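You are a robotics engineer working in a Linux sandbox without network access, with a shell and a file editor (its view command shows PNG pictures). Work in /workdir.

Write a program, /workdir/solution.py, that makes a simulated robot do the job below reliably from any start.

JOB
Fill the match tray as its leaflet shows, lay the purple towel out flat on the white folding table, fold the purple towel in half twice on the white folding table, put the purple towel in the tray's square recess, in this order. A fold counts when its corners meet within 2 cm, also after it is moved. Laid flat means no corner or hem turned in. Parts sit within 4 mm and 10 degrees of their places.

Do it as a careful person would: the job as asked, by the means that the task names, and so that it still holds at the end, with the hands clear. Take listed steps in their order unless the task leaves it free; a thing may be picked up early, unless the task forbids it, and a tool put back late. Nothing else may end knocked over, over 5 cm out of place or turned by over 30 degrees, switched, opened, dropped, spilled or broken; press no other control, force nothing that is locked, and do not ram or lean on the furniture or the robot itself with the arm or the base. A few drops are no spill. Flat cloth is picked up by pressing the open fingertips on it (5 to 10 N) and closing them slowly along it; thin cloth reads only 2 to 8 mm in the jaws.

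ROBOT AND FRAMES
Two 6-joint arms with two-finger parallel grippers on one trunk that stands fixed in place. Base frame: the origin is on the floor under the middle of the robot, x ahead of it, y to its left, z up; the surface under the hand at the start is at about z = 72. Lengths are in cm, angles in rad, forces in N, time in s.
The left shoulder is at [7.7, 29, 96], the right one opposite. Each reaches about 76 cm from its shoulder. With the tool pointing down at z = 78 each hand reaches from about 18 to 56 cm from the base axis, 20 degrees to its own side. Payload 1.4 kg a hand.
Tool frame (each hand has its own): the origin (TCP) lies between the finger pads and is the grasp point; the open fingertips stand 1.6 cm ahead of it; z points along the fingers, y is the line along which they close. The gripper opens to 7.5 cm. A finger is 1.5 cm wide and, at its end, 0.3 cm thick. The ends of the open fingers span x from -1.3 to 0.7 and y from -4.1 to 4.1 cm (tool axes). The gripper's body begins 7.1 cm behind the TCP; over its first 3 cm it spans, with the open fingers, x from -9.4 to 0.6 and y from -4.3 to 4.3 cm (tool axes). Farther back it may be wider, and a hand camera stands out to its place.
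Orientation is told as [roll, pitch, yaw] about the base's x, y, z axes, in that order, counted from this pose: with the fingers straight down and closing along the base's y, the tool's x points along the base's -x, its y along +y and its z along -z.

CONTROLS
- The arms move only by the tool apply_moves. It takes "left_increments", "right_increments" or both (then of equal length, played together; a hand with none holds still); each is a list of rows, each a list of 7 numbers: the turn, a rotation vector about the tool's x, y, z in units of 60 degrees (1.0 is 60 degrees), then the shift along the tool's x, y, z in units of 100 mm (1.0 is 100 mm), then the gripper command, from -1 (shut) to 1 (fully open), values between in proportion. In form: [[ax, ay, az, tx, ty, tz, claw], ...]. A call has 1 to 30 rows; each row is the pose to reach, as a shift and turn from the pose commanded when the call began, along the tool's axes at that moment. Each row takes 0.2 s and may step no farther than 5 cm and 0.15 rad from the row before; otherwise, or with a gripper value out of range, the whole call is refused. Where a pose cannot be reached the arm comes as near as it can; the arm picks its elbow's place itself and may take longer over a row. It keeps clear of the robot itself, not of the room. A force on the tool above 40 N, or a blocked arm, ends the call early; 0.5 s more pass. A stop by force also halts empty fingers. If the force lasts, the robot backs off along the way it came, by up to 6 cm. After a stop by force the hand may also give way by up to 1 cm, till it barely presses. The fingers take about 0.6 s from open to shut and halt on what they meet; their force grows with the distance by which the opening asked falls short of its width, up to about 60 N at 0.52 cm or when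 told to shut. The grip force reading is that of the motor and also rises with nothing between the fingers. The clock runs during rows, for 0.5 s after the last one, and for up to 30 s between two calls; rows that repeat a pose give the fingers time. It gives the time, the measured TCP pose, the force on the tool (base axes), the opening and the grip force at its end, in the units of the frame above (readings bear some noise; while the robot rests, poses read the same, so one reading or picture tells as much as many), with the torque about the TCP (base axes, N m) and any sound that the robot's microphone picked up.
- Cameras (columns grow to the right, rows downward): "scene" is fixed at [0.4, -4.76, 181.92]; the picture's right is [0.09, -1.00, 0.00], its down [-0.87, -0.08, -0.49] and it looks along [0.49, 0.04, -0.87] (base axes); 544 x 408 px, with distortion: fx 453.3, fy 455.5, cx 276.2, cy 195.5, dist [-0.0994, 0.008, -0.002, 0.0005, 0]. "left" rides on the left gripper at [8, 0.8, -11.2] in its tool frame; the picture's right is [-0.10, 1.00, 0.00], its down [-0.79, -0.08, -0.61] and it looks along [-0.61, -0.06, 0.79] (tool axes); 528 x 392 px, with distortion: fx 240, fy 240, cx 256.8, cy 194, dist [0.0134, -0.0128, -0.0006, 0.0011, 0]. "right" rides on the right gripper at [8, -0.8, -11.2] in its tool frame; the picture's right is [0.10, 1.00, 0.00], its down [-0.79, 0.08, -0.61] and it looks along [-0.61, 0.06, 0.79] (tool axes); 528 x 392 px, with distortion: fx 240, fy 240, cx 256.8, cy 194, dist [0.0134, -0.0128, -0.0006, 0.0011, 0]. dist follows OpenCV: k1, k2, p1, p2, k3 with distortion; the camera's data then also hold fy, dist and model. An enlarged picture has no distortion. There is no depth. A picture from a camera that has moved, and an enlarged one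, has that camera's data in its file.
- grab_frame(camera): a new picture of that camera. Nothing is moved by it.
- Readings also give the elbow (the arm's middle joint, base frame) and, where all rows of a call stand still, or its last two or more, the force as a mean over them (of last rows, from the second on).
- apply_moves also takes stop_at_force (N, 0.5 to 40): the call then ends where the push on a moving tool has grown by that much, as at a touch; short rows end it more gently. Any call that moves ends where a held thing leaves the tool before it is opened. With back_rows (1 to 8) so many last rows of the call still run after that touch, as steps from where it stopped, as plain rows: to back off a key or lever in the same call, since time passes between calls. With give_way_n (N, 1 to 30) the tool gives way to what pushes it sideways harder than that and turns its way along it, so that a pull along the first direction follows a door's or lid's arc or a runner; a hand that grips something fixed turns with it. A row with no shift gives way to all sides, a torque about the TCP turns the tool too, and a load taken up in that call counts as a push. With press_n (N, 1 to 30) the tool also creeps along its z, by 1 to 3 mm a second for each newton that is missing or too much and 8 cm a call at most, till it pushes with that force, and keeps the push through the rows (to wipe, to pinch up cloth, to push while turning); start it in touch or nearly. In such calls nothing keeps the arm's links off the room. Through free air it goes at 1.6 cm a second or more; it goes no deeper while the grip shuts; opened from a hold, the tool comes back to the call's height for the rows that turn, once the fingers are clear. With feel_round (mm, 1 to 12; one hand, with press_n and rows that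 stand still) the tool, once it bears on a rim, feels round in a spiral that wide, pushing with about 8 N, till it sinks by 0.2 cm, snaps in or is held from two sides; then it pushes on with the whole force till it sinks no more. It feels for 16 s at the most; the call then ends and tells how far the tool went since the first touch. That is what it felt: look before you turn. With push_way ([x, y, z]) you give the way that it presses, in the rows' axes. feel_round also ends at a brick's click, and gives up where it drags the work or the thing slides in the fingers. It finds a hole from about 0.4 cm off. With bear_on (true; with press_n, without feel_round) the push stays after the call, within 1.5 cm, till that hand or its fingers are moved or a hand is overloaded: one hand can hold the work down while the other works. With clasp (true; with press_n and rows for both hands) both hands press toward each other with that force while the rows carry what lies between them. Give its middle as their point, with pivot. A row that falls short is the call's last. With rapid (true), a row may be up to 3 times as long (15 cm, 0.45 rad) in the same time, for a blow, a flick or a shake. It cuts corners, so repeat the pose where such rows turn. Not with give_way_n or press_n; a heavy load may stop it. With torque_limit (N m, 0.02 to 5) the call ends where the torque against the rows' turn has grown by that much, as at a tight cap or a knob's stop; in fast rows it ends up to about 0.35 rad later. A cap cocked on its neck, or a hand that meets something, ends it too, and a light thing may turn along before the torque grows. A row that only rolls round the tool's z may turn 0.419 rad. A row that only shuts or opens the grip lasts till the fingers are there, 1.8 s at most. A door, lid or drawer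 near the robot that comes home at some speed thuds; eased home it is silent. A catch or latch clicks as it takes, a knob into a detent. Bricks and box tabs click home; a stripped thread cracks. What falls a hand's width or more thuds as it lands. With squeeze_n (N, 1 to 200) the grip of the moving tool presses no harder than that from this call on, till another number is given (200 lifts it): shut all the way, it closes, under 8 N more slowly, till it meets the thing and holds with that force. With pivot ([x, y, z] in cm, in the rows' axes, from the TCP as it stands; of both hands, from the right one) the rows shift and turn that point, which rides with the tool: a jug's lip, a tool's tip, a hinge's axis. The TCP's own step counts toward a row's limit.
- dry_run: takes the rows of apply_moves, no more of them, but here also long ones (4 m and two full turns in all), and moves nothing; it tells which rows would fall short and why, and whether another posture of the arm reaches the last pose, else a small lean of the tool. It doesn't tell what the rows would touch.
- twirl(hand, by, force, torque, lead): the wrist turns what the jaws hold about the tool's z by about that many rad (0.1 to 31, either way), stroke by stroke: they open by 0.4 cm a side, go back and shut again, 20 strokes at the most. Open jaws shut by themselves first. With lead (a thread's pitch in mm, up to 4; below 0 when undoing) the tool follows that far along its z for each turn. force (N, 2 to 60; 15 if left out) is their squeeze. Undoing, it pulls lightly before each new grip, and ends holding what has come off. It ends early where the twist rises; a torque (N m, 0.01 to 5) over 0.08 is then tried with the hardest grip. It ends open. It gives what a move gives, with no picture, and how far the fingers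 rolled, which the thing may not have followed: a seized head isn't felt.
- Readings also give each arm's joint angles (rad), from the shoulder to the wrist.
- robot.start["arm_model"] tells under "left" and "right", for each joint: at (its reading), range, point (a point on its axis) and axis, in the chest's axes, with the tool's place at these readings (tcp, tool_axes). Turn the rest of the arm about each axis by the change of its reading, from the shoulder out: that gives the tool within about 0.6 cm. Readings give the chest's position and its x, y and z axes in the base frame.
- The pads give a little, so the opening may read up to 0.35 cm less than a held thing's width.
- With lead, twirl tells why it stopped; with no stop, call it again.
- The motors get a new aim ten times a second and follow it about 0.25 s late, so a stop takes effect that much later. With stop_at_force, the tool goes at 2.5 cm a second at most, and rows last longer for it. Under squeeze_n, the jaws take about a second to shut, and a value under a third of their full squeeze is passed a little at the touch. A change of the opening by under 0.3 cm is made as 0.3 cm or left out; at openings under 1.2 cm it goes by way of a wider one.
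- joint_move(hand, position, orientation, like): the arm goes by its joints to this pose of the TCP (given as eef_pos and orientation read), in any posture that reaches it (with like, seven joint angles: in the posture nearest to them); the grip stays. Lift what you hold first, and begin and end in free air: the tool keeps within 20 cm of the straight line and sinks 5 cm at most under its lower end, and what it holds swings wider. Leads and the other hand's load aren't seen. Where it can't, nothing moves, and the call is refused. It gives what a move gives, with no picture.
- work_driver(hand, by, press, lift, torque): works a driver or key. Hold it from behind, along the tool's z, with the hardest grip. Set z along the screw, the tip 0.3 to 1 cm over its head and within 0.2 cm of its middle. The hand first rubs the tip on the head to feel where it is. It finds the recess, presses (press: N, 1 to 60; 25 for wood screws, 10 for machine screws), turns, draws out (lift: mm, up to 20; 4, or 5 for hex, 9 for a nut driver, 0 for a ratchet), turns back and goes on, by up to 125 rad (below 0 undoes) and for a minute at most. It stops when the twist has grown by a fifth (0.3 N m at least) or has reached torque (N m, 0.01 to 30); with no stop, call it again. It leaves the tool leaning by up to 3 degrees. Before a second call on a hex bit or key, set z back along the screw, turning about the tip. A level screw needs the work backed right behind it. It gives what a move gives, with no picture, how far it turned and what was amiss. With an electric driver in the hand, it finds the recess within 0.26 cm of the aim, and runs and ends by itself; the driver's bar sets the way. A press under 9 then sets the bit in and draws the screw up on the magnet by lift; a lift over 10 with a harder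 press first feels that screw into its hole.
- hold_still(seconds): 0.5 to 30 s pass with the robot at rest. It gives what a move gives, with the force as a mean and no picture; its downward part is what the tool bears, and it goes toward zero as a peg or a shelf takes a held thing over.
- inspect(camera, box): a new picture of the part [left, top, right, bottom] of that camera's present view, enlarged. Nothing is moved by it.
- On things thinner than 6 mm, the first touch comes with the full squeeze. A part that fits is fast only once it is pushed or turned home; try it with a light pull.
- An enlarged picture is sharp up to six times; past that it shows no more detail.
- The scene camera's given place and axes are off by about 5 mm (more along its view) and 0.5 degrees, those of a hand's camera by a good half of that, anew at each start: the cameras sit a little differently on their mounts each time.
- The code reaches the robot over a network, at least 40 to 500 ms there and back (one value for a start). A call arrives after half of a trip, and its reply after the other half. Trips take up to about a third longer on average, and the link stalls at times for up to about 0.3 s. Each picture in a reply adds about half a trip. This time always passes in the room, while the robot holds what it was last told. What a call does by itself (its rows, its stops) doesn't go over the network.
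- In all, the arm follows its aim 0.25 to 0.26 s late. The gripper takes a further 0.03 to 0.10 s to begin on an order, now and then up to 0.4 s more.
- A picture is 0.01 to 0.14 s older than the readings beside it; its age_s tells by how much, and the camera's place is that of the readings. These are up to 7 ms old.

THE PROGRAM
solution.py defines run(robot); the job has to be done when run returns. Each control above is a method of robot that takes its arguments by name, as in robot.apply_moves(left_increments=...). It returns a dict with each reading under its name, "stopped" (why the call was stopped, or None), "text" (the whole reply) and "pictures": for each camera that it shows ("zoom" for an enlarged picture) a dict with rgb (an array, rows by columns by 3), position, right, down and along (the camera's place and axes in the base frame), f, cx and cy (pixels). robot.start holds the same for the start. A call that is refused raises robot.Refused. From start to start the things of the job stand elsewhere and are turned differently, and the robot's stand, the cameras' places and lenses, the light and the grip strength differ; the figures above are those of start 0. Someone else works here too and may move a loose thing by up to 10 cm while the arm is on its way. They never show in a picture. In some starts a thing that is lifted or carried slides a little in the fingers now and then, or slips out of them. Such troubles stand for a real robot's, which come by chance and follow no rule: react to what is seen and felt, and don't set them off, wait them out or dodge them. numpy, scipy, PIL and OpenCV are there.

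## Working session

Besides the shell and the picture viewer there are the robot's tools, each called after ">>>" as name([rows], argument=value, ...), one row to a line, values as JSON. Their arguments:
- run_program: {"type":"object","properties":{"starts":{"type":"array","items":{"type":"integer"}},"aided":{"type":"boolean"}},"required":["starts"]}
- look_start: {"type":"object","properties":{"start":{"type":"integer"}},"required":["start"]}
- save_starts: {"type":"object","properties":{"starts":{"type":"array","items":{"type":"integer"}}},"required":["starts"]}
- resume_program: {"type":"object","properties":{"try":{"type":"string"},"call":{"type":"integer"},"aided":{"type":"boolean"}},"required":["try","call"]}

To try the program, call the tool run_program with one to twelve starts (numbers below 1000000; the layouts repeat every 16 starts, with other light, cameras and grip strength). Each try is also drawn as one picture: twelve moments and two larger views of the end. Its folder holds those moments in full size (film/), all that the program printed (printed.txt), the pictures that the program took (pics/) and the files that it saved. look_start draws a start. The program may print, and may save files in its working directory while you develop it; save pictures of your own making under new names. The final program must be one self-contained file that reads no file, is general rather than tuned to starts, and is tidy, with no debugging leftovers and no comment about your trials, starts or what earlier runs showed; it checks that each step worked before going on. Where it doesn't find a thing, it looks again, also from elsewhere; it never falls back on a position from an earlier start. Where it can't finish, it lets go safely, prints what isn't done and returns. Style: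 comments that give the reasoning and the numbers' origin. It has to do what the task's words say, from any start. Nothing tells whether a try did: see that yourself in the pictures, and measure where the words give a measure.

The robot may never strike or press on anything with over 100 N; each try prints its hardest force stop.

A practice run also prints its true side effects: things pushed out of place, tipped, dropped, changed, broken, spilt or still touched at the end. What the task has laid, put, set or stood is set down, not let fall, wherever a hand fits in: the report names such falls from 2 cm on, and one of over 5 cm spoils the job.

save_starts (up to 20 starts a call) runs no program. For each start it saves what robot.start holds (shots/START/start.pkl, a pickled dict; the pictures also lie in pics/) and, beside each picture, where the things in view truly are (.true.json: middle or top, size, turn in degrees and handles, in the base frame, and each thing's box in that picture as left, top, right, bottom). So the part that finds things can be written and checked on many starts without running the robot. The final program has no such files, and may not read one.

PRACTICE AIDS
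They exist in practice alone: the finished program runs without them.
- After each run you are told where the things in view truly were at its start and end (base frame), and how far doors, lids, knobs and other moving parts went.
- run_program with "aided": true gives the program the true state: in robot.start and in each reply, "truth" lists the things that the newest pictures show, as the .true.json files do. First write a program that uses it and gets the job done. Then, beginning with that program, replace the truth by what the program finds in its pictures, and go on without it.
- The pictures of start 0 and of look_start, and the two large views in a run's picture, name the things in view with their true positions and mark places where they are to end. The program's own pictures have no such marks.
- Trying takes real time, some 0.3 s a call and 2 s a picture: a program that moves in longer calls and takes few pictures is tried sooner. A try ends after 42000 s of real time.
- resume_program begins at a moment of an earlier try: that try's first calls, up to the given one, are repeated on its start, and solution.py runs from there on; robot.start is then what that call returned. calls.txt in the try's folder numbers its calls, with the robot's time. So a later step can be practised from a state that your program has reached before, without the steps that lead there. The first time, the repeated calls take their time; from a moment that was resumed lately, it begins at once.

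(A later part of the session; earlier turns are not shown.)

>>> run_program(starts=[203,204,205,206,207,208,209,210,211,212,213,214], aided=false)

```text
start 203: the program ran to its end; ended at 976 s after 477 calls; force stops 0; side effects: none; picture: runs/051_start203/film.png
truly, at the start (base frame, cm): red match ball middle [20.1, 3.1, 75.8], turned -91.0 degrees; yellow match ball middle [28.1, 3.0, 75.8], turned -91.0 degrees; white match ball middle [36.1, 2.8, 75.8], turned -91.0 degrees; blue match chalk middle [41.7, 13.4, 73.3], turned -37.0 degrees; green match chalk middle [21.9, -3.7, 73.3], turned -94.0 degrees; sand shot timer middle [31.4, -3.3, 74.5], turned -92.0 degrees; capped tip pick middle [50.8, -6.1, 74.1], turned -13.0 degrees; round tip shaper middle [43.6, 0.2, 73.5], turned -72.0 degrees; purple towel middle [54.0, 11.7, 73.9], its own corners [[48.3, 11.2, 72.4], [53.5, 3.4, 72.4], [59.7, 4.6, 72.3], [58.1, 24.6, 72.8]], 41% lying open; white folding table top [49.0, 40.0, 72.0], turned -90.0 degrees; tray's square recess top [28.0, -19.9, 72.4], turned -90.0 degrees; black ball rest middle [28.1, 3.0, 72.6], turned -91.0 degrees; wooden match tray middle [34.5, -19.9, 72.9], turned -90.0 degrees
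truly, at the end (base frame, cm): red match ball middle [41.3, -19.9, 75.9], turned -61.0 degrees; yellow match ball middle [41.3, -26.9, 75.9], turned -136.0 degrees; white match ball middle [41.3, -12.9, 75.9], turned -106.0 degrees; blue match chalk middle [48.3, -11.4, 73.7], turned -1.0 degrees; green match chalk middle [48.3, -15.9, 73.7], turned -90.0 degrees; sand shot timer middle [48.2, -20.0, 74.9], turned -76.0 degrees; capped tip pick middle [48.4, -24.1, 74.5], turned 45.0 degrees; round tip shaper middle [48.4, -28.2, 73.9], turned -162.0 degrees; purple towel middle [28.6, -18.9, 73.7], its own corners [[22.5, -13.9, 74.8], [21.9, -13.6, 73.7], [21.7, -13.0, 73.0], [21.8, -14.6, 72.7]], 26% lying open; white folding table top [49.0, 40.0, 72.0], turned -90.0 degrees; tray's square recess top [28.0, -19.9, 72.4], turned -90.0 degrees; green t-shirt middle [31.9, 72.0, 75.5], its own corners (two of the hem, then the upper outer ends) [[23.8, 72.5, 72.2], [31.4, 74.3, 72.1], [33.5, 62.2, 72.1], [25.8, 79.3, 72.3]], the middle of its top edge [41.1, 66.7, 72.2], 17% lying open
After fold 1 the corners lie 1.0 cm apart, and 1.9 cm are expected in the recess.
After fold 1 the corners lie 1.9 cm apart, and 1.0 cm are expected in the recess.
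After fold 2 the corners lie 1.3 cm apart, and 1.1 cm are expected in the recess.
In the recess the corners lie 1.6 cm apart.
The job is done.

start 204: the program ran to its end; ended at 2715 s after 1421 calls; force stops 0; side effects: none; picture: runs/051_start204/film.png
truly, at the start (base frame, cm): red match ball middle [19.7, -15.6, 75.8], turned -89.0 degrees; yellow match ball middle [36.2, -4.8, 75.1], turned -25.0 degrees; white match ball middle [44.0, -18.5, 75.1], turned -142.0 degrees; blue match chalk middle [45.8, -25.3, 73.3], turned 113.0 degrees; green match chalk middle [26.3, -23.4, 73.3], turned -165.0 degrees; sand shot timer middle [31.3, -22.9, 74.5], turned 16.0 degrees; capped tip pick middle [24.4, 0.0, 74.1], turned -43.0 degrees; round tip shaper middle [54.4, -26.1, 73.5], turned -79.0 degrees; purple towel middle [53.2, -11.8, 74.0], its own corners [[47.9, -12.4, 72.4], [52.5, -21.3, 72.5], [57.7, -19.5, 72.3], [57.6, -0.7, 72.8]], 36% lying open; white folding table top [49.0, 20.0, 72.0], turned -90.0 degrees; tray's square recess top [28.0, -39.9, 72.4], turned -90.0 degrees; black ball rest middle [27.7, -15.5, 72.6], turned -89.0 degrees; wooden match tray middle [34.5, -39.9, 72.9], turned -90.0 degrees
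truly, at the end (base frame, cm): red match ball middle [41.3, -39.9, 75.9], turned -176.0 degrees; yellow match ball middle [41.3, -46.9, 75.9], turned -130.0 degrees; white match ball middle [41.3, -32.9, 75.9], turned -127.0 degrees; blue match chalk middle [48.2, -31.3, 73.7], turned 89.0 degrees; green match chalk middle [48.3, -35.9, 73.7], turned -180.0 degrees; sand shot timer middle [48.4, -40.1, 74.9], turned -46.0 degrees; capped tip pick middle [48.2, -44.0, 74.5], turned 40.0 degrees; round tip shaper middle [48.2, -48.2, 73.9], turned -155.0 degrees; purple towel middle [28.2, -39.6, 73.8], its own corners [[22.0, -33.5, 72.7], [22.4, -33.0, 73.1], [23.1, -32.2, 73.9], [22.7, -34.0, 74.5]], 27% lying open; white folding table top [49.0, 20.0, 72.0], turned -90.0 degrees; tray's square recess top [28.0, -39.9, 72.4], turned -90.0 degrees; green t-shirt middle [31.9, 52.0, 75.5], its own corners (two of the hem, then the upper outer ends) [[23.8, 52.5, 72.2], [31.4, 54.3, 72.1], [33.5, 42.2, 72.1], [25.8, 59.3, 72.3]], the middle of its top edge [41.1, 46.7, 72.2], 17% lying open; wooden match tray middle [34.5, -39.9, 72.9], turned -90.0 degrees; folded green t-shirt middle [32.3, 81.5, 75.1], turned -89.0 degrees; folded green t-shirt middle [33.2, 80.8, 73.0], turned -91.0 degrees
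After fold 1 the corners lie 1.8 cm apart, and 1.7 cm are expected in the recess.
After fold 2 the corners lie 2.0 cm apart, and 2.3 cm are expected in the recess.
After fold 1 the corners lie 0.5 cm apart, and 1.6 cm are expected in the recess.
After fold 2 the corners lie 1.5 cm apart, and 1.9 cm are expected in the recess.
In the recess the corners lie 2.0 cm apart.
After fold 1 the corners lie 1.4 cm apart, and 2.8 cm are expected in the recess.
After fold 1 the corners lie 0.8 cm apart, and 1.9 cm are expected in the recess.
After fold 2 the corners lie 1.7 cm apart, and 2.2 cm are expected in the recess.
After fold 1 the corners lie 0.4 cm apart, and 1.7 cm are expected in the recess.
After fold 2 the corners lie 4.3 cm apart, and 4.9 cm are expected in the recess.
After fold 1 the corners lie 0.6 cm apart, and 2.1 cm are expected in the recess.
After fold 1 the corners lie 0.7 cm apart, and 1.7 cm are expected in the recess.
After fold 2 the corners lie 1.7 cm apart, and 2.1 cm are expected in the recess.
In the recess the corners lie 1.8 cm apart.
The job is done.

start 205: the program ran to its end; ended at 41 s after 23 calls; force stops 0; side effects: none; picture: runs/051_start205/film.png
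truly, at the start (base frame, cm): red match ball middle [35.2, 13.6, 75.1], turned 89.0 degrees; yellow match ball middle [34.0, -6.0, 75.8], turned -90.0 degrees; white match ball middle [42.0, -6.0, 75.8], turned -90.0 degrees; blue match chalk middle [24.1, -16.3, 73.3], turned -98.0 degrees; green match chalk middle [28.8, -14.9, 73.3], turned -20.0 degrees; sand shot timer middle [47.2, 2.6, 74.5], turned -118.0 degrees; capped tip pick middle [37.6, -14.4, 74.1], turned -85.0 degrees; round tip shaper middle [49.8, -9.6, 73.5], turned -164.0 degrees; purple towel middle [58.6, -3.7, 74.0], its own corners [[52.6, -4.9, 72.4], [57.6, -12.9, 72.3], [60.5, -12.0, 72.7], [64.7, 9.1, 72.5]], 39% lying open; white folding table top [54.0, 30.0, 72.0], turned -90.0 degrees; tray's square recess top [33.0, -29.9, 72.4], turned -90.0 degrees; black ball rest middle [34.0, -6.0, 72.6], turned -90.0 degrees; wooden match tray middle [39.5, -29.9, 72.9], turned -90.0 degrees
truly, at the end (base frame, cm): red match ball middle [35.2, 13.6, 75.1], turned 89.0 degrees; yellow match ball middle [34.0, -6.0, 75.8], turned -90.0 degrees; white match ball middle [42.0, -6.0, 75.8], turned -90.0 degrees; blue match chalk middle [24.1, -16.3, 73.3], turned -98.0 degrees; green match chalk middle [28.8, -14.9, 73.3], turned -20.0 degrees; sand shot timer middle [47.2, 2.6, 74.5], turned -118.0 degrees; capped tip pick middle [37.6, -14.4, 74.1], turned -85.0 degrees; round tip shaper middle [49.8, -9.6, 73.5], turned -164.0 degrees; purple towel middle [58.6, -3.7, 74.0], its own corners [[52.6, -4.9, 72.4], [57.6, -12.9, 72.3], [60.5, -12.0, 72.7], [64.7, 9.1, 72.5]], 39% lying open; white folding table top [54.0, 30.0, 72.0], turned -90.0 degrees; tray's square recess top [33.0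, -29.9, 72.4], turned -90.0 degrees; green t-shirt middle [36.9, 62.0, 75.5], its own corners (two of the hem, then the upper outer ends) [[28.8, 62.5, 72.2], [36.4, 64.3, 72.1], [38.5, 52.2, 72.1], [30.8, 69.3, 72.3]], the middle of its top edge [46.1, 56.7, 72.2], 17% lying open
Stopped, because the left camera could not measure the tray. Not done: fill the tray, lay the towel flat, fold it in half, fold it in half again, put it in the recess.

start 206: the program ran to its end; ended at 1000 s after 534 calls; force stops 0; side effects: none; picture: runs/051_start206/film.png
truly, at the start (base frame, cm): red match ball middle [25.8, -6.2, 75.8], turned -91.0 degrees; yellow match ball middle [31.8, 10.3, 75.1], turned 172.0 degrees; white match ball middle [41.8, -6.6, 75.8], turned -91.0 degrees; blue match chalk middle [36.6, 1.8, 73.3], turned 53.0 degrees; green match chalk middle [28.7, -13.5, 73.3], turned -35.0 degrees; sand shot timer middle [51.8, -15.1, 74.5], turned 147.0 degrees; capped tip pick middle [41.8, 6.4, 74.1], turned -138.0 degrees; round tip shaper middle [22.9, -15.4, 73.5], turned -80.0 degrees; purple towel middle [59.9, -3.4, 73.9], its own corners [[53.7, -4.0, 72.3], [58.5, -11.6, 72.3], [62.0, -11.4, 72.9], [65.7, 10.0, 72.8]], 39% lying open; white folding table top [54.0, 30.0, 72.0], turned -90.0 degrees; tray's square recess top [33.0, -29.9, 72.4], turned -90.0 degrees; wooden match tray middle [39.5, -29.9, 72.9], turned -90.0 degrees; black ball rest middle [33.8, -6.4, 72.6], turned -91.0 degrees; match tray leaflet middle [78.1, -17.4, 85.3], turned -92.0 degrees
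truly, at the end (base frame, cm): red match ball middle [46.3, -29.9, 75.9], turned 151.0 degrees; yellow match ball middle [46.3, -36.9, 75.9], turned 50.0 degrees; white match ball middle [46.3, -22.9, 75.9], turned -107.0 degrees; blue match chalk middle [53.2, -21.3, 73.7], turned -1.0 degrees; green match chalk middle [53.2, -25.9, 73.7], turned 0.0 degrees; sand shot timer middle [53.4, -30.1, 74.9], turned 88.0 degrees; capped tip pick middle [53.3, -34.0, 74.5], turned 116.0 degrees; round tip shaper middle [53.2, -38.3, 73.9], turned 114.0 degrees; purple towel middle [32.2, -29.2, 73.7], its own corners [[25.8, -23.9, 72.7], [26.2, -24.2, 75.1], [26.2, -22.5, 74.2], [25.8, -22.8, 73.3]], 26% lying open; white folding table top [54.0, 30.0, 72.0], turned -90.0 degrees; tray's square recess top [33.0, -29.9, 72.4], turned -90.0 degrees; green t-shirt middle [36.9, 62.0, 75.5], its own corners (two of the hem, then the upper outer ends) [[28.8, 62.5, 72.2], [36.4, 64.3, 72.1], [38.5, 52.2, 72.1], [30.8, 69.3, 72.3]], the middle of its top edge [46.1, 56.7, 72.2], 17% lying open; wooden match tray middle [39.5, -29.9, 72.9], turned -90.0 degrees
After fold 1 the corners lie 0.9 cm apart, and 1.5 cm are expected in the recess.
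After fold 2 the corners lie 1.3 cm apart, and 1.6 cm are expected in the recess.
In the recess the corners lie 1.7 cm apart.
The job is done.

start 207: the program ran to its end; ended at 1158 s after 549 calls; force stops 1, the hardest at 40 N; side effects: none; picture: runs/051_start207/film.png
truly, at the start (base frame, cm): red match ball middle [28.2, -12.6, 75.8], turned -92.0 degrees; yellow match ball middle [36.1, -12.9, 75.8], turned -92.0 degrees; white match ball middle [44.1, -13.1, 75.8], turned -92.0 degrees; blue match chalk middle [35.9, -20.1, 73.3], turned 113.0 degrees; green match chalk middle [51.2, 3.0, 73.3], turned -68.0 degrees; sand shot timer middle [59.7, -17.0, 74.5], turned -166.0 degrees; capped tip pick middle [38.8, 10.9, 74.1], turned 68.0 degrees; round tip shaper middle [37.3, -1.6, 73.5], turned -13.0 degrees; purple towel middle [57.7, -6.8, 74.1], its own corners [[52.9, -7.4, 72.4], [56.5, -15.9, 72.5], [62.8, -14.4, 72.3], [62.6, 4.3, 72.8]], 36% lying open; white folding table top [54.0, 25.0, 72.0], turned -90.0 degrees; tray's square recess top [33.0, -34.9, 72.4], turned -90.0 degrees; black ball rest middle [36.1, -12.9, 72.6], turned -92.0 degrees; wooden match tray middle [39.5, -34.9, 72.9], turned -90.0 degrees
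truly, at the end (base frame, cm): red match ball middle [46.3, -34.9, 75.9], turned 163.0 degrees; yellow match ball middle [46.3, -41.9, 75.9], turned 178.0 degrees; white match ball middle [46.3, -27.9, 75.9], turned -122.0 degrees; blue match chalk middle [53.2, -26.3, 73.7], turned 90.0 degrees; green match chalk middle [53.2, -30.8, 73.7], turned 0.0 degrees; sand shot timer middle [53.2, -35.1, 74.9], turned 134.0 degrees; capped tip pick middle [53.2, -39.1, 74.5], turned -51.0 degrees; round tip shaper middle [53.3, -43.1, 73.9], turned -178.0 degrees; purple towel middle [32.6, -34.0, 73.7], its own corners [[26.6, -28.0, 73.2], [25.7, -29.0, 72.7], [25.8, -29.2, 74.5], [26.1, -27.7, 73.9]], 26% lying open; white folding table top [54.0, 25.0, 72.0], turned -90.0 degrees; tray's square recess top [33.0, -34.9, 72.4], turned -90.0 degrees; green t-shirt middle [36.9, 57.0, 75.5], its own corners (two of the hem, then the upper outer ends) [[28.8, 57.5, 72.2], [36.4, 59.3, 72.1], [38.5, 47.2, 72.1], [30.8, 64.3, 72.3]], the middle of its top edge [46.1, 51.7, 72.2], 17% lying open; wooden match tray middle [39.5, -34.9, 72.9], turned -90.0 degrees
After fold 1 the corners lie 1.7 cm apart, and 1.5 cm are expected in the recess.
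After fold 2 the corners lie 1.3 cm apart, and 1.8 cm are expected in the recess.
In the recess the corners lie 2.0 cm apart.
After fold 1 the corners lie 1.3 cm apart, and 2.8 cm are expected in the recess.
After fold 1 the corners lie 0.7 cm apart, and 1.6 cm are expected in the recess.
After fold 2 the corners lie 1.2 cm apart, and 1.7 cm are expected in the recess.
After fold 2 the corners lie 1.5 cm apart, and 1.9 cm are expected in the recess.
In the recess the corners lie 1.6 cm apart.
The job is done.

start 208: the program ran to its end; ended at 2240 s after 1070 calls; force stops 0; side effects: none; picture: runs/051_start208/film.png
truly, at the start (base frame, cm): red match ball middle [26.0, -6.0, 75.8], turned -90.0 degrees; yellow match ball middle [34.0, -6.0, 75.8], turned -90.0 degrees; white match ball middle [45.7, -13.1, 75.1], turned 39.0 degrees; blue match chalk middle [39.4, 4.0, 73.3], turned 36.0 degrees; green match chalk middle [32.9, 8.9, 73.3], turned 24.0 degrees; sand shot timer middle [45.0, 11.8, 74.5], turned -7.0 degrees; capped tip pick middle [35.3, -14.7, 74.1], turned 19.0 degrees; round tip shaper middle [51.2, 8.2, 73.5], turned -161.0 degrees; purple towel middle [57.7, -1.8, 74.1], its own corners [[52.9, -2.4, 72.4], [56.5, -10.9, 72.5], [62.8, -9.4, 72.3], [62.6, 9.3, 72.8]], 36% lying open; white folding table top [54.0, 30.0, 72.0], turned -90.0 degrees; tray's square recess top [33.0, -29.9, 72.4], turned -90.0 degrees; black ball rest middle [34.0, -6.0, 72.6], turned -90.0 degrees; wooden match tray middle [39.5, -29.9, 72.9], turned -90.0 degrees
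truly, at the end (base frame, cm): red match ball middle [46.3, -29.9, 75.9], turned 58.0 degrees; yellow match ball middle [46.3, -36.9, 75.9], turned 165.0 degrees; white match ball middle [46.3, -22.9, 75.9], turned 26.0 degrees; blue match chalk middle [53.2, -21.3, 73.7], turned 90.0 degrees; green match chalk middle [53.3, -25.9, 73.7], turned -89.0 degrees; sand shot timer middle [53.3, -30.1, 74.9], turned -96.0 degrees; capped tip pick middle [53.3, -33.9, 74.5], turned -70.0 degrees; round tip shaper middle [53.3, -38.2, 73.9], turned -115.0 degrees; purple towel middle [31.9, -28.8, 73.7], its own corners [[25.5, -23.6, 72.7], [26.8, -23.4, 75.2], [26.4, -22.1, 74.1], [25.7, -22.2, 73.1]], 27% lying open; white folding table top [54.0, 30.0, 72.0], turned -90.0 degrees; tray's square recess top [33.0, -29.9, 72.4], turned -90.0 degrees; green t-shirt middle [36.9, 62.0, 75.5], its own corners (two of the hem, then the upper outer ends) [[28.8, 62.5, 72.2], [36.4, 64.3, 72.1], [38.5, 52.2, 72.1], [30.8, 69.3, 72.3]], the middle of its top edge [46.1, 56.7, 72.2], 17% lying open; wooden match tray middle [39.5, -29.9, 72.9], turned -90.0 degrees
After fold 1 the corners lie 1.6 cm apart, and 1.1 cm are expected in the recess.
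After fold 2 the corners lie 1.5 cm apart, and 2.0 cm are expected in the recess.
In the recess the corners lie 2.1 cm apart.
After fold 1 the corners lie 1.0 cm apart, and 1.4 cm are expected in the recess.
After fold 2 the corners lie 1.2 cm apart, and 1.5 cm are expected in the recess.
In the recess the corners lie 1.9 cm apart.
After fold 1 the corners lie 2.0 cm apart, and 3.3 cm are expected in the recess.
After fold 1 the corners lie 0.2 cm apart, and 2.1 cm are expected in the recess.
After fold 1 the corners lie 0.2 cm apart, and 2.0 cm are expected in the recess.
After fold 1 the corners lie 1.2 cm apart, and 2.7 cm are expected in the recess.
After fold 1 the corners lie 1.5 cm apart, and 1.4 cm are expected in the recess.
After fold 2 the corners lie 1.7 cm apart, and 1.6 cm are expected in the recess.
After fold 2 the corners lie 3.0 cm apart, and 3.9 cm are expected in the recess.
After fold 1 the corners lie 1.3 cm apart, and 1.4 cm are expected in the recess.
After fold 2 the corners lie 1.5 cm apart, and 1.4 cm are expected in the recess.
In the recess the corners lie 1.7 cm apart.
The job is done.

start 209: the program ran to its end; ended at 1422 s after 775 calls; force stops 0; side effects: none; picture: runs/051_start209/film.png
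truly, at the start (base frame, cm): red match ball middle [29.0, -11.8, 75.8], turned -89.0 degrees; yellow match ball middle [37.0, -11.7, 75.8], turned -89.0 degrees; white match ball middle [42.1, 8.8, 75.1], turned -98.0 degrees; blue match chalk middle [28.1, 1.2, 73.3], turned -21.0 degrees; green match chalk middle [31.2, -20.7, 73.3], turned -73.0 degrees; sand shot timer middle [22.7, -18.2, 74.5], turned 144.0 degrees; capped tip pick middle [49.0, -20.1, 74.1], turned -7.0 degrees; round tip shaper middle [39.4, -1.2, 73.5], turned -28.0 degrees; purple towel middle [57.8, -1.1, 73.9], its own corners [[51.2, -2.5, 72.5], [53.2, -11.8, 72.3], [59.5, -9.4, 73.4], [64.9, 8.4, 72.6]], 35% lying open; white folding table top [54.0, 25.0, 72.0], turned -90.0 degrees; tray's square recess top [33.0, -34.9, 72.4], turned -90.0 degrees; black ball rest middle [37.0, -11.7, 72.6], turned -89.0 degrees; wooden match tray middle [39.5, -34.9, 72.9], turned -90.0 degrees
truly, at the end (base frame, cm): red match ball middle [46.3, -34.9, 75.9], turned -178.0 degrees; yellow match ball middle [46.3, -41.9, 75.9], turned -178.0 degrees; white match ball middle [46.3, -27.9, 75.9], turned -144.0 degrees; blue match chalk middle [53.2, -26.3, 73.7], turned -90.0 degrees; green match chalk middle [53.2, -30.9, 73.7], turned 0.0 degrees; sand shot timer middle [53.4, -35.2, 74.9], turned 9.0 degrees; capped tip pick middle [53.4, -39.0, 74.5], turned -115.0 degrees; round tip shaper middle [53.2, -43.2, 73.9], turned 3.0 degrees; purple towel middle [32.3, -34.3, 73.7], its own corners [[25.9, -29.0, 72.7], [25.9, -28.2, 73.4], [26.4, -27.6, 73.8], [26.0, -29.3, 74.7]], 26% lying open; white folding table top [54.0, 25.0, 72.0], turned -90.0 degrees; tray's square recess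 top [33.0, -34.9, 72.4], turned -90.0 degrees; green t-shirt middle [36.9, 57.0, 75.5], its own corners (two of the hem, then the upper outer ends) [[28.8, 57.5, 72.2], [36.4, 59.3, 72.1], [38.5, 47.2, 72.1], [30.8, 64.3, 72.3]], the middle of its top edge [46.1, 51.7, 72.2], 17% lying open; wooden match tray middle [39.5, -34.9, 72.9], turned -90.0 degrees
After fold 1 the corners lie 0.6 cm apart, and 1.6 cm are expected in the recess.
After fold 2 the corners lie 1.3 cm apart, and 1.9 cm are expected in the recess.
In the recess the corners lie 2.0 cm apart.
After fold 1 the corners lie 2.8 cm apart, and 1.2 cm are expected in the recess.
After fold 1 the corners lie 0.5 cm apart, and 2.0 cm are expected in the recess.
After fold 1 the corners lie 3.5 cm apart, and 0.7 cm are expected in the recess.
After fold 1 the corners lie 1.6 cm apart, and 2.6 cm are expected in the recess.
After fold 1 the corners lie 0.5 cm apart, and 1.7 cm are expected in the recess.
After fold 2 the corners lie 1.2 cm apart, and 1.7 cm are expected in the recess.
In the recess the corners lie 1.8 cm apart.
The job is done.

start 210: the program ran to its end; ended at 109 s after 65 calls; force stops 0; side effects: none; picture: runs/051_start210/film.png
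truly, at the start (base frame, cm): red match ball middle [33.2, 10.6, 75.8], turned -45.0 degrees; yellow match ball middle [38.9, 16.3, 75.8], turned -45.0 degrees; white match ball middle [33.3, 37.3, 75.1], turned -119.0 degrees; blue match chalk middle [45.8, 9.8, 73.3], turned -73.0 degrees; green match chalk middle [19.3, 22.5, 73.3], turned 170.0 degrees; sand shot timer middle [30.6, 18.7, 74.5], turned -133.0 degrees; capped tip pick middle [42.7, 6.7, 74.1], turned -29.0 degrees; round tip shaper middle [52.3, 25.2, 73.5], turned 132.0 degrees; purple towel middle [56.6, 34.8, 73.8], its own corners [[52.4, 30.0, 72.3], [61.5, 28.7, 72.4], [64.3, 32.0, 72.5], [50.9, 47.8, 72.4]], 40% lying open; white folding table top [27.6, 55.9, 72.0], turned -45.0 degrees; tray's square recess top [55.1, -1.4, 72.4], turned -45.0 degrees; black ball rest middle [38.9, 16.3, 72.6], turned -45.0 degrees
truly, at the end (base frame, cm): red match ball middle [64.5, 8.0, 75.9], turned -77.0 degrees; yellow match ball middle [38.9, 16.3, 75.8], turned -45.0 degrees; white match ball middle [59.5, 13.0, 75.9], turned -148.0 degrees; blue match chalk middle [45.8, 9.8, 73.3], turned -73.0 degrees; green match chalk middle [19.3, 22.5, 73.3], turned 170.0 degrees; sand shot timer middle [30.6, 18.7, 74.5], turned -133.0 degrees; capped tip pick middle [42.7, 6.7, 74.1], turned -29.0 degrees; round tip shaper middle [52.3, 25.2, 73.5], turned 132.0 degrees; purple towel middle [56.6, 34.8, 73.8], its own corners [[52.4, 30.0, 72.3], [61.5, 28.7, 72.4], [64.3, 32.0, 72.5], [50.9, 47.8, 72.4]], 40% lying open; white folding table top [27.6, 55.9, 72.0], turned -45.0 degrees; tray's square recess top [55.1, -1.4, 72.4], turned -45.0 degrees; green t-shirt middle [-7.1, 66.4, 75.5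], its own corners (two of the hem, then the upper outer ends) [[-13.2, 61.0, 72.2], [-9.1, 67.7, 72.1], [1.0, 60.6, 72.1], [-16.6, 67.3, 72.3]], the middle of its top edge [3.1, 69.2, 72.2], 17% lying open
Stopped, because the yellow ball is not in its place. Not done: fill the tray, lay the towel flat, fold it in half, fold it in half again, put it in the recess.

start 211: the program ran to its end; ended at 1962 s after 980 calls; force stops 0; side effects: none; picture: runs/051_start211/film.png
truly, at the start (base frame, cm): red match ball middle [21.0, 4.0, 75.8], turned -90.0 degrees; yellow match ball middle [29.0, 4.0, 75.8], turned -90.0 degrees; white match ball middle [26.0, 20.7, 75.1], turned 10.0 degrees; blue match chalk middle [17.5, -4.0, 73.3], turned -117.0 degrees; green match chalk middle [56.3, -2.7, 73.3], turned -47.0 degrees; sand shot timer middle [56.0, 22.7, 74.5], turned -58.0 degrees; capped tip pick middle [22.6, -2.6, 74.1], turned 118.0 degrees; round tip shaper middle [36.6, 11.9, 73.5], turned 70.0 degrees; purple towel middle [54.8, 10.0, 73.9], its own corners [[48.2, 9.1, 72.3], [53.5, 2.0, 72.4], [57.9, 1.8, 72.6], [60.2, 23.8, 72.8]], 39% lying open; white folding table top [49.0, 40.0, 72.0], turned -90.0 degrees; tray's square recess top [28.0, -19.9, 72.4], turned -90.0 degrees; black ball rest middle [29.0, 4.0, 72.6], turned -90.0 degrees; wooden match tray middle [34.5, -19.9, 72.9], turned -90.0 degrees
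truly, at the end (base frame, cm): red match ball middle [41.3, -19.9, 75.9], turned -15.0 degrees; yellow match ball middle [41.3, -26.9, 75.9], turned 149.0 degrees; white match ball middle [41.3, -12.9, 75.9], turned -35.0 degrees; blue match chalk middle [48.3, -11.5, 73.7], turned -90.0 degrees; green match chalk middle [48.3, -15.7, 73.7], turned 0.0 degrees; sand shot timer middle [48.2, -20.0, 74.9], turned -13.0 degrees; capped tip pick middle [48.2, -24.1, 74.5], turned -33.0 degrees; round tip shaper middle [48.2, -28.3, 73.9], turned -51.0 degrees; purple towel middle [28.2, -19.6, 73.7], its own corners [[21.5, -14.5, 72.7], [21.5, -13.6, 73.2], [21.8, -13.2, 73.9], [22.0, -14.8, 74.5]], 27% lying open; white folding table top [49.0, 40.0, 72.0], turned -90.0 degrees; tray's square recess top [28.0, -19.9, 72.4], turned -90.0 degrees; green t-shirt middle [31.9, 72.0, 75.5], its own corners (two of the hem, then the upper outer ends) [[23.8, 72.5, 72.2], [31.4, 74.3, 72.1], [33.5, 62.2, 72.1], [25.8, 79.3, 72.3]], the middle of its top edge [41.1, 66.7, 72.2], 17% lying open
After fold 1 the corners lie 1.1 cm apart, and 1.8 cm are expected in the recess.
After fold 2 the corners lie 1.7 cm apart, and 2.1 cm are expected in the recess.
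In the recess the corners lie 2.2 cm apart.
After fold 1 the corners lie 0.7 cm apart, and 1.6 cm are expected in the recess.
After fold 2 the corners lie 1.7 cm apart, and 2.1 cm are expected in the recess.
In the recess the corners lie 3.1 cm apart.
After fold 1 the corners lie 3.3 cm apart, and 2.6 cm are expected in the recess.
After fold 1 the corners lie 2.0 cm apart, and 1.6 cm are expected in the recess.
After fold 1 the corners lie 1.1 cm apart, and 1.5 cm are expected in the recess.
After fold 2 the corners lie 1.3 cm apart, and 1.6 cm are expected in the recess.
In the recess the corners lie 1.6 cm apart.
The job is done.

start 212: the program ran to its end; ended at 882 s after 497 calls; force stops 0; side effects: none; picture: runs/051_start212/film.png
truly, at the start (base frame, cm): red match ball middle [26.0, -6.0, 75.8], turned -90.0 degrees; yellow match ball middle [34.0, -6.0, 75.8], turned -90.0 degrees; white match ball middle [44.7, -11.8, 75.1], turned -9.0 degrees; blue match chalk middle [25.7, 9.4, 73.3], turned -170.0 degrees; green match chalk middle [26.9, 4.0, 73.3], turned 47.0 degrees; sand shot timer middle [36.0, 4.0, 74.5], turned 8.0 degrees; capped tip pick middle [25.6, -13.5, 74.1], turned -20.0 degrees; round tip shaper middle [34.4, -12.9, 73.5], turned -36.0 degrees; purple towel middle [58.7, -4.6, 73.8], its own corners [[51.8, -5.5, 72.4], [57.3, -12.7, 72.4], [62.6, -12.3, 72.3], [63.9, 9.1, 72.7]], 41% lying open; white folding table top [54.0, 30.0, 72.0], turned -90.0 degrees; tray's square recess top [33.0, -29.9, 72.4], turned -90.0 degrees; black ball rest middle [34.0, -6.0, 72.6], turned -90.0 degrees; wooden match tray middle [39.5, -29.9, 72.9], turned -90.0 degrees
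truly, at the end (base frame, cm): red match ball middle [46.3, -29.9, 75.9], turned 122.0 degrees; yellow match ball middle [46.3, -36.9, 75.9], turned 166.0 degrees; white match ball middle [46.3, -22.9, 75.9], turned -24.0 degrees; blue match chalk middle [53.2, -21.4, 73.7], turned 91.0 degrees; green match chalk middle [53.2, -25.9, 73.7], turned 90.0 degrees; sand shot timer middle [53.4, -30.1, 74.9], turned -82.0 degrees; capped tip pick middle [53.4, -34.0, 74.5], turned -155.0 degrees; round tip shaper middle [53.2, -38.1, 73.9], turned -140.0 degrees; purple towel middle [32.3, -29.2, 73.8], its own corners [[25.5, -24.4, 74.9], [25.7, -23.9, 72.9], [26.2, -23.1, 73.6], [25.7, -23.5, 74.2]], 25% lying open; white folding table top [54.0, 30.0, 72.0], turned -90.0 degrees; tray's square recess top [33.0, -29.9, 72.4], turned -90.0 degrees; green t-shirt middle [36.9, 62.0, 75.5], its own corners (two of the hem, then the upper outer ends) [[28.8, 62.5, 72.2], [36.4, 64.3, 72.1], [38.5, 52.2, 72.1], [30.8, 69.3, 72.3]], the middle of its top edge [46.1, 56.7, 72.2], 17% lying open; wooden match tray middle [39.5, -29.9, 72.9], turned -90.0 degrees
After fold 1 the corners lie 1.4 cm apart, and 1.4 cm are expected in the recess.
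After fold 2 the corners lie 2.2 cm apart, and 2.2 cm are expected in the recess.
After fold 1 the corners lie 1.1 cm apart, and 1.3 cm are expected in the recess.
After fold 2 the corners lie 0.8 cm apart, and 1.1 cm are expected in the recess.
In the recess the corners lie 1.7 cm apart.
The job is done.

start 213: the program ran to its end; ended at 768 s after 374 calls; force stops 0; side effects: none; picture: runs/051_start213/film.png
truly, at the start (base frame, cm): red match ball middle [21.0, -11.0, 75.8], turned -90.0 degrees; yellow match ball middle [28.7, -18.0, 75.1], turned 3.0 degrees; white match ball middle [43.7, -10.0, 75.1], turned -14.0 degrees; blue match chalk middle [18.2, 7.3, 73.3], turned -127.0 degrees; green match chalk middle [24.4, -0.5, 73.3], turned 61.0 degrees; sand shot timer middle [35.4, -17.7, 74.5], turned -98.0 degrees; capped tip pick middle [30.8, 1.4, 74.1], turned 61.0 degrees; round tip shaper middle [42.4, -18.8, 73.5], turned -80.0 degrees; purple towel middle [53.7, -7.1, 73.9], its own corners [[48.2, -7.6, 72.4], [53.3, -16.6, 72.5], [58.4, -14.7, 72.3], [57.6, 4.3, 72.8]], 36% lying open; white folding table top [49.0, 25.0, 72.0], turned -90.0 degrees; tray's square recess top [28.0, -34.9, 72.4], turned -90.0 degrees; black ball rest middle [29.0, -11.0, 72.6], turned -90.0 degrees; wooden match tray middle [34.5, -34.9, 72.9], turned -90.0 degrees; match tray leaflet middle [73.8, -26.5, 85.3], turned -91.0 degrees
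truly, at the end (base frame, cm): red match ball middle [41.3, -34.9, 75.9], turned 180.0 degrees; yellow match ball middle [41.3, -41.9, 75.9], turned -102.0 degrees; white match ball middle [41.3, -27.9, 75.9], turned -45.0 degrees; blue match chalk middle [48.4, -26.4, 73.7], turned -90.0 degrees; green match chalk middle [48.4, -30.9, 73.7], turned -90.0 degrees; sand shot timer middle [48.3, -35.1, 74.9], turned -174.0 degrees; capped tip pick middle [48.3, -39.0, 74.5], turned -49.0 degrees; round tip shaper middle [48.3, -43.3, 73.9], turned -157.0 degrees; purple towel middle [28.7, -34.3, 73.7], its own corners [[22.3, -29.8, 74.7], [22.0, -28.2, 73.5], [21.4, -29.2, 73.2], [21.5, -29.8, 72.7]], 26% lying open; white folding table top [49.0, 25.0, 72.0], turned -90.0 degrees; tray's square recess top [28.0, -34.9, 72.4], turned -90.0 degrees; green t-shirt middle [31.9, 57.0, 75.5], its own corners (two of the hem, then the upper outer ends) [[23.8, 57.5, 72.2], [31.4, 59.3, 72.1], [33.5, 47.2, 72.1], [25.8, 64.3, 72.3]], the middle of its top edge [41.1, 51.7, 72.2], 17% lying open; wooden match tray middle [34.5, -34.9, 72.9], turned -90.0 degrees; folded green t-shirt middle [32.3, 86.5, 75.1], turned -89.0 degrees; folded green t-shirt middle [33.2, 85.8, 73.0], turned -91.0 degrees
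After fold 1 the corners lie 1.7 cm apart, and 1.4 cm are expected in the recess.
After fold 2 the corners lie 1.5 cm apart, and 1.6 cm are expected in the recess.
In the recess the corners lie 1.8 cm apart.
The job is done.

start 214: the program ran to its end; ended at 874 s after 489 calls; force stops 0; side effects: none; picture: runs/051_start214/film.png
truly, at the start (base frame, cm): red match ball middle [27.9, 10.9, 75.1], turned -159.0 degrees; yellow match ball middle [34.0, -6.0, 75.8], turned -90.0 degrees; white match ball middle [42.0, -6.0, 75.8], turned -90.0 degrees; blue match chalk middle [25.2, -12.6, 73.3], turned 175.0 degrees; green match chalk middle [47.4, -14.2, 73.3], turned 49.0 degrees; sand shot timer middle [37.2, 1.3, 74.5], turned -72.0 degrees; capped tip pick middle [42.0, -13.1, 74.1], turned -145.0 degrees; round tip shaper middle [35.7, 10.6, 73.5], turned -54.0 degrees; purple towel middle [59.9, -3.0, 73.9], its own corners [[53.3, -4.0, 72.3], [58.6, -11.1, 72.3], [62.7, -11.3, 72.7], [65.3, 10.8, 72.8]], 39% lying open; white folding table top [54.0, 30.0, 72.0], turned -90.0 degrees; tray's square recess top [33.0, -29.9, 72.4], turned -90.0 degrees; black ball rest middle [34.0, -6.0, 72.6], turned -90.0 degrees; wooden match tray middle [39.5, -29.9, 72.9], turned -90.0 degrees
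truly, at the end (base frame, cm): red match ball middle [46.3, -29.9, 75.9], turned 79.0 degrees; yellow match ball middle [46.3, -36.9, 75.9], turned 165.0 degrees; white match ball middle [46.3, -22.9, 75.9], turned -104.0 degrees; blue match chalk middle [53.2, -21.3, 73.7], turned 90.0 degrees; green match chalk middle [53.3, -25.8, 73.7], turned 90.0 degrees; sand shot timer middle [53.4, -30.2, 74.9], turned -162.0 degrees; capped tip pick middle [53.2, -34.0, 74.5], turned 111.0 degrees; round tip shaper middle [53.2, -38.2, 73.9], turned -23.0 degrees; purple towel middle [32.6, -29.0, 73.7], its own corners [[26.3, -23.3, 73.2], [25.8, -24.0, 72.7], [25.9, -24.7, 74.5], [25.8, -23.0, 73.7]], 26% lying open; white folding table top [54.0, 30.0, 72.0], turned -90.0 degrees; tray's square recess top [33.0, -29.9, 72.4], turned -90.0 degrees; green t-shirt middle [36.9, 62.0, 75.5], its own corners (two of the hem, then the upper outer ends) [[28.8, 62.5, 72.2], [36.4, 64.3, 72.1], [38.5, 52.2, 72.1], [30.8, 69.3, 72.3]], the middle of its top edge [46.1, 56.7, 72.2], 17% lying open; wooden match tray middle [39.5, -29.9, 72.9], turned -90.0 degrees
After fold 1 the corners lie 0.8 cm apart, and 1.5 cm are expected in the recess.
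After fold 2 the corners lie 1.3 cm apart, and 1.8 cm are expected in the recess.
In the recess the corners lie 2.8 cm apart.
After fold 1 the corners lie 2.4 cm apart, and 3.5 cm are expected in the recess.
After fold 1 the corners lie 0.5 cm apart, and 1.7 cm are expected in the recess.
After fold 2 the corners lie 1.5 cm apart, and 1.7 cm are expected in the recess.
In the recess the corners lie 1.7 cm apart.
The job is done.
```

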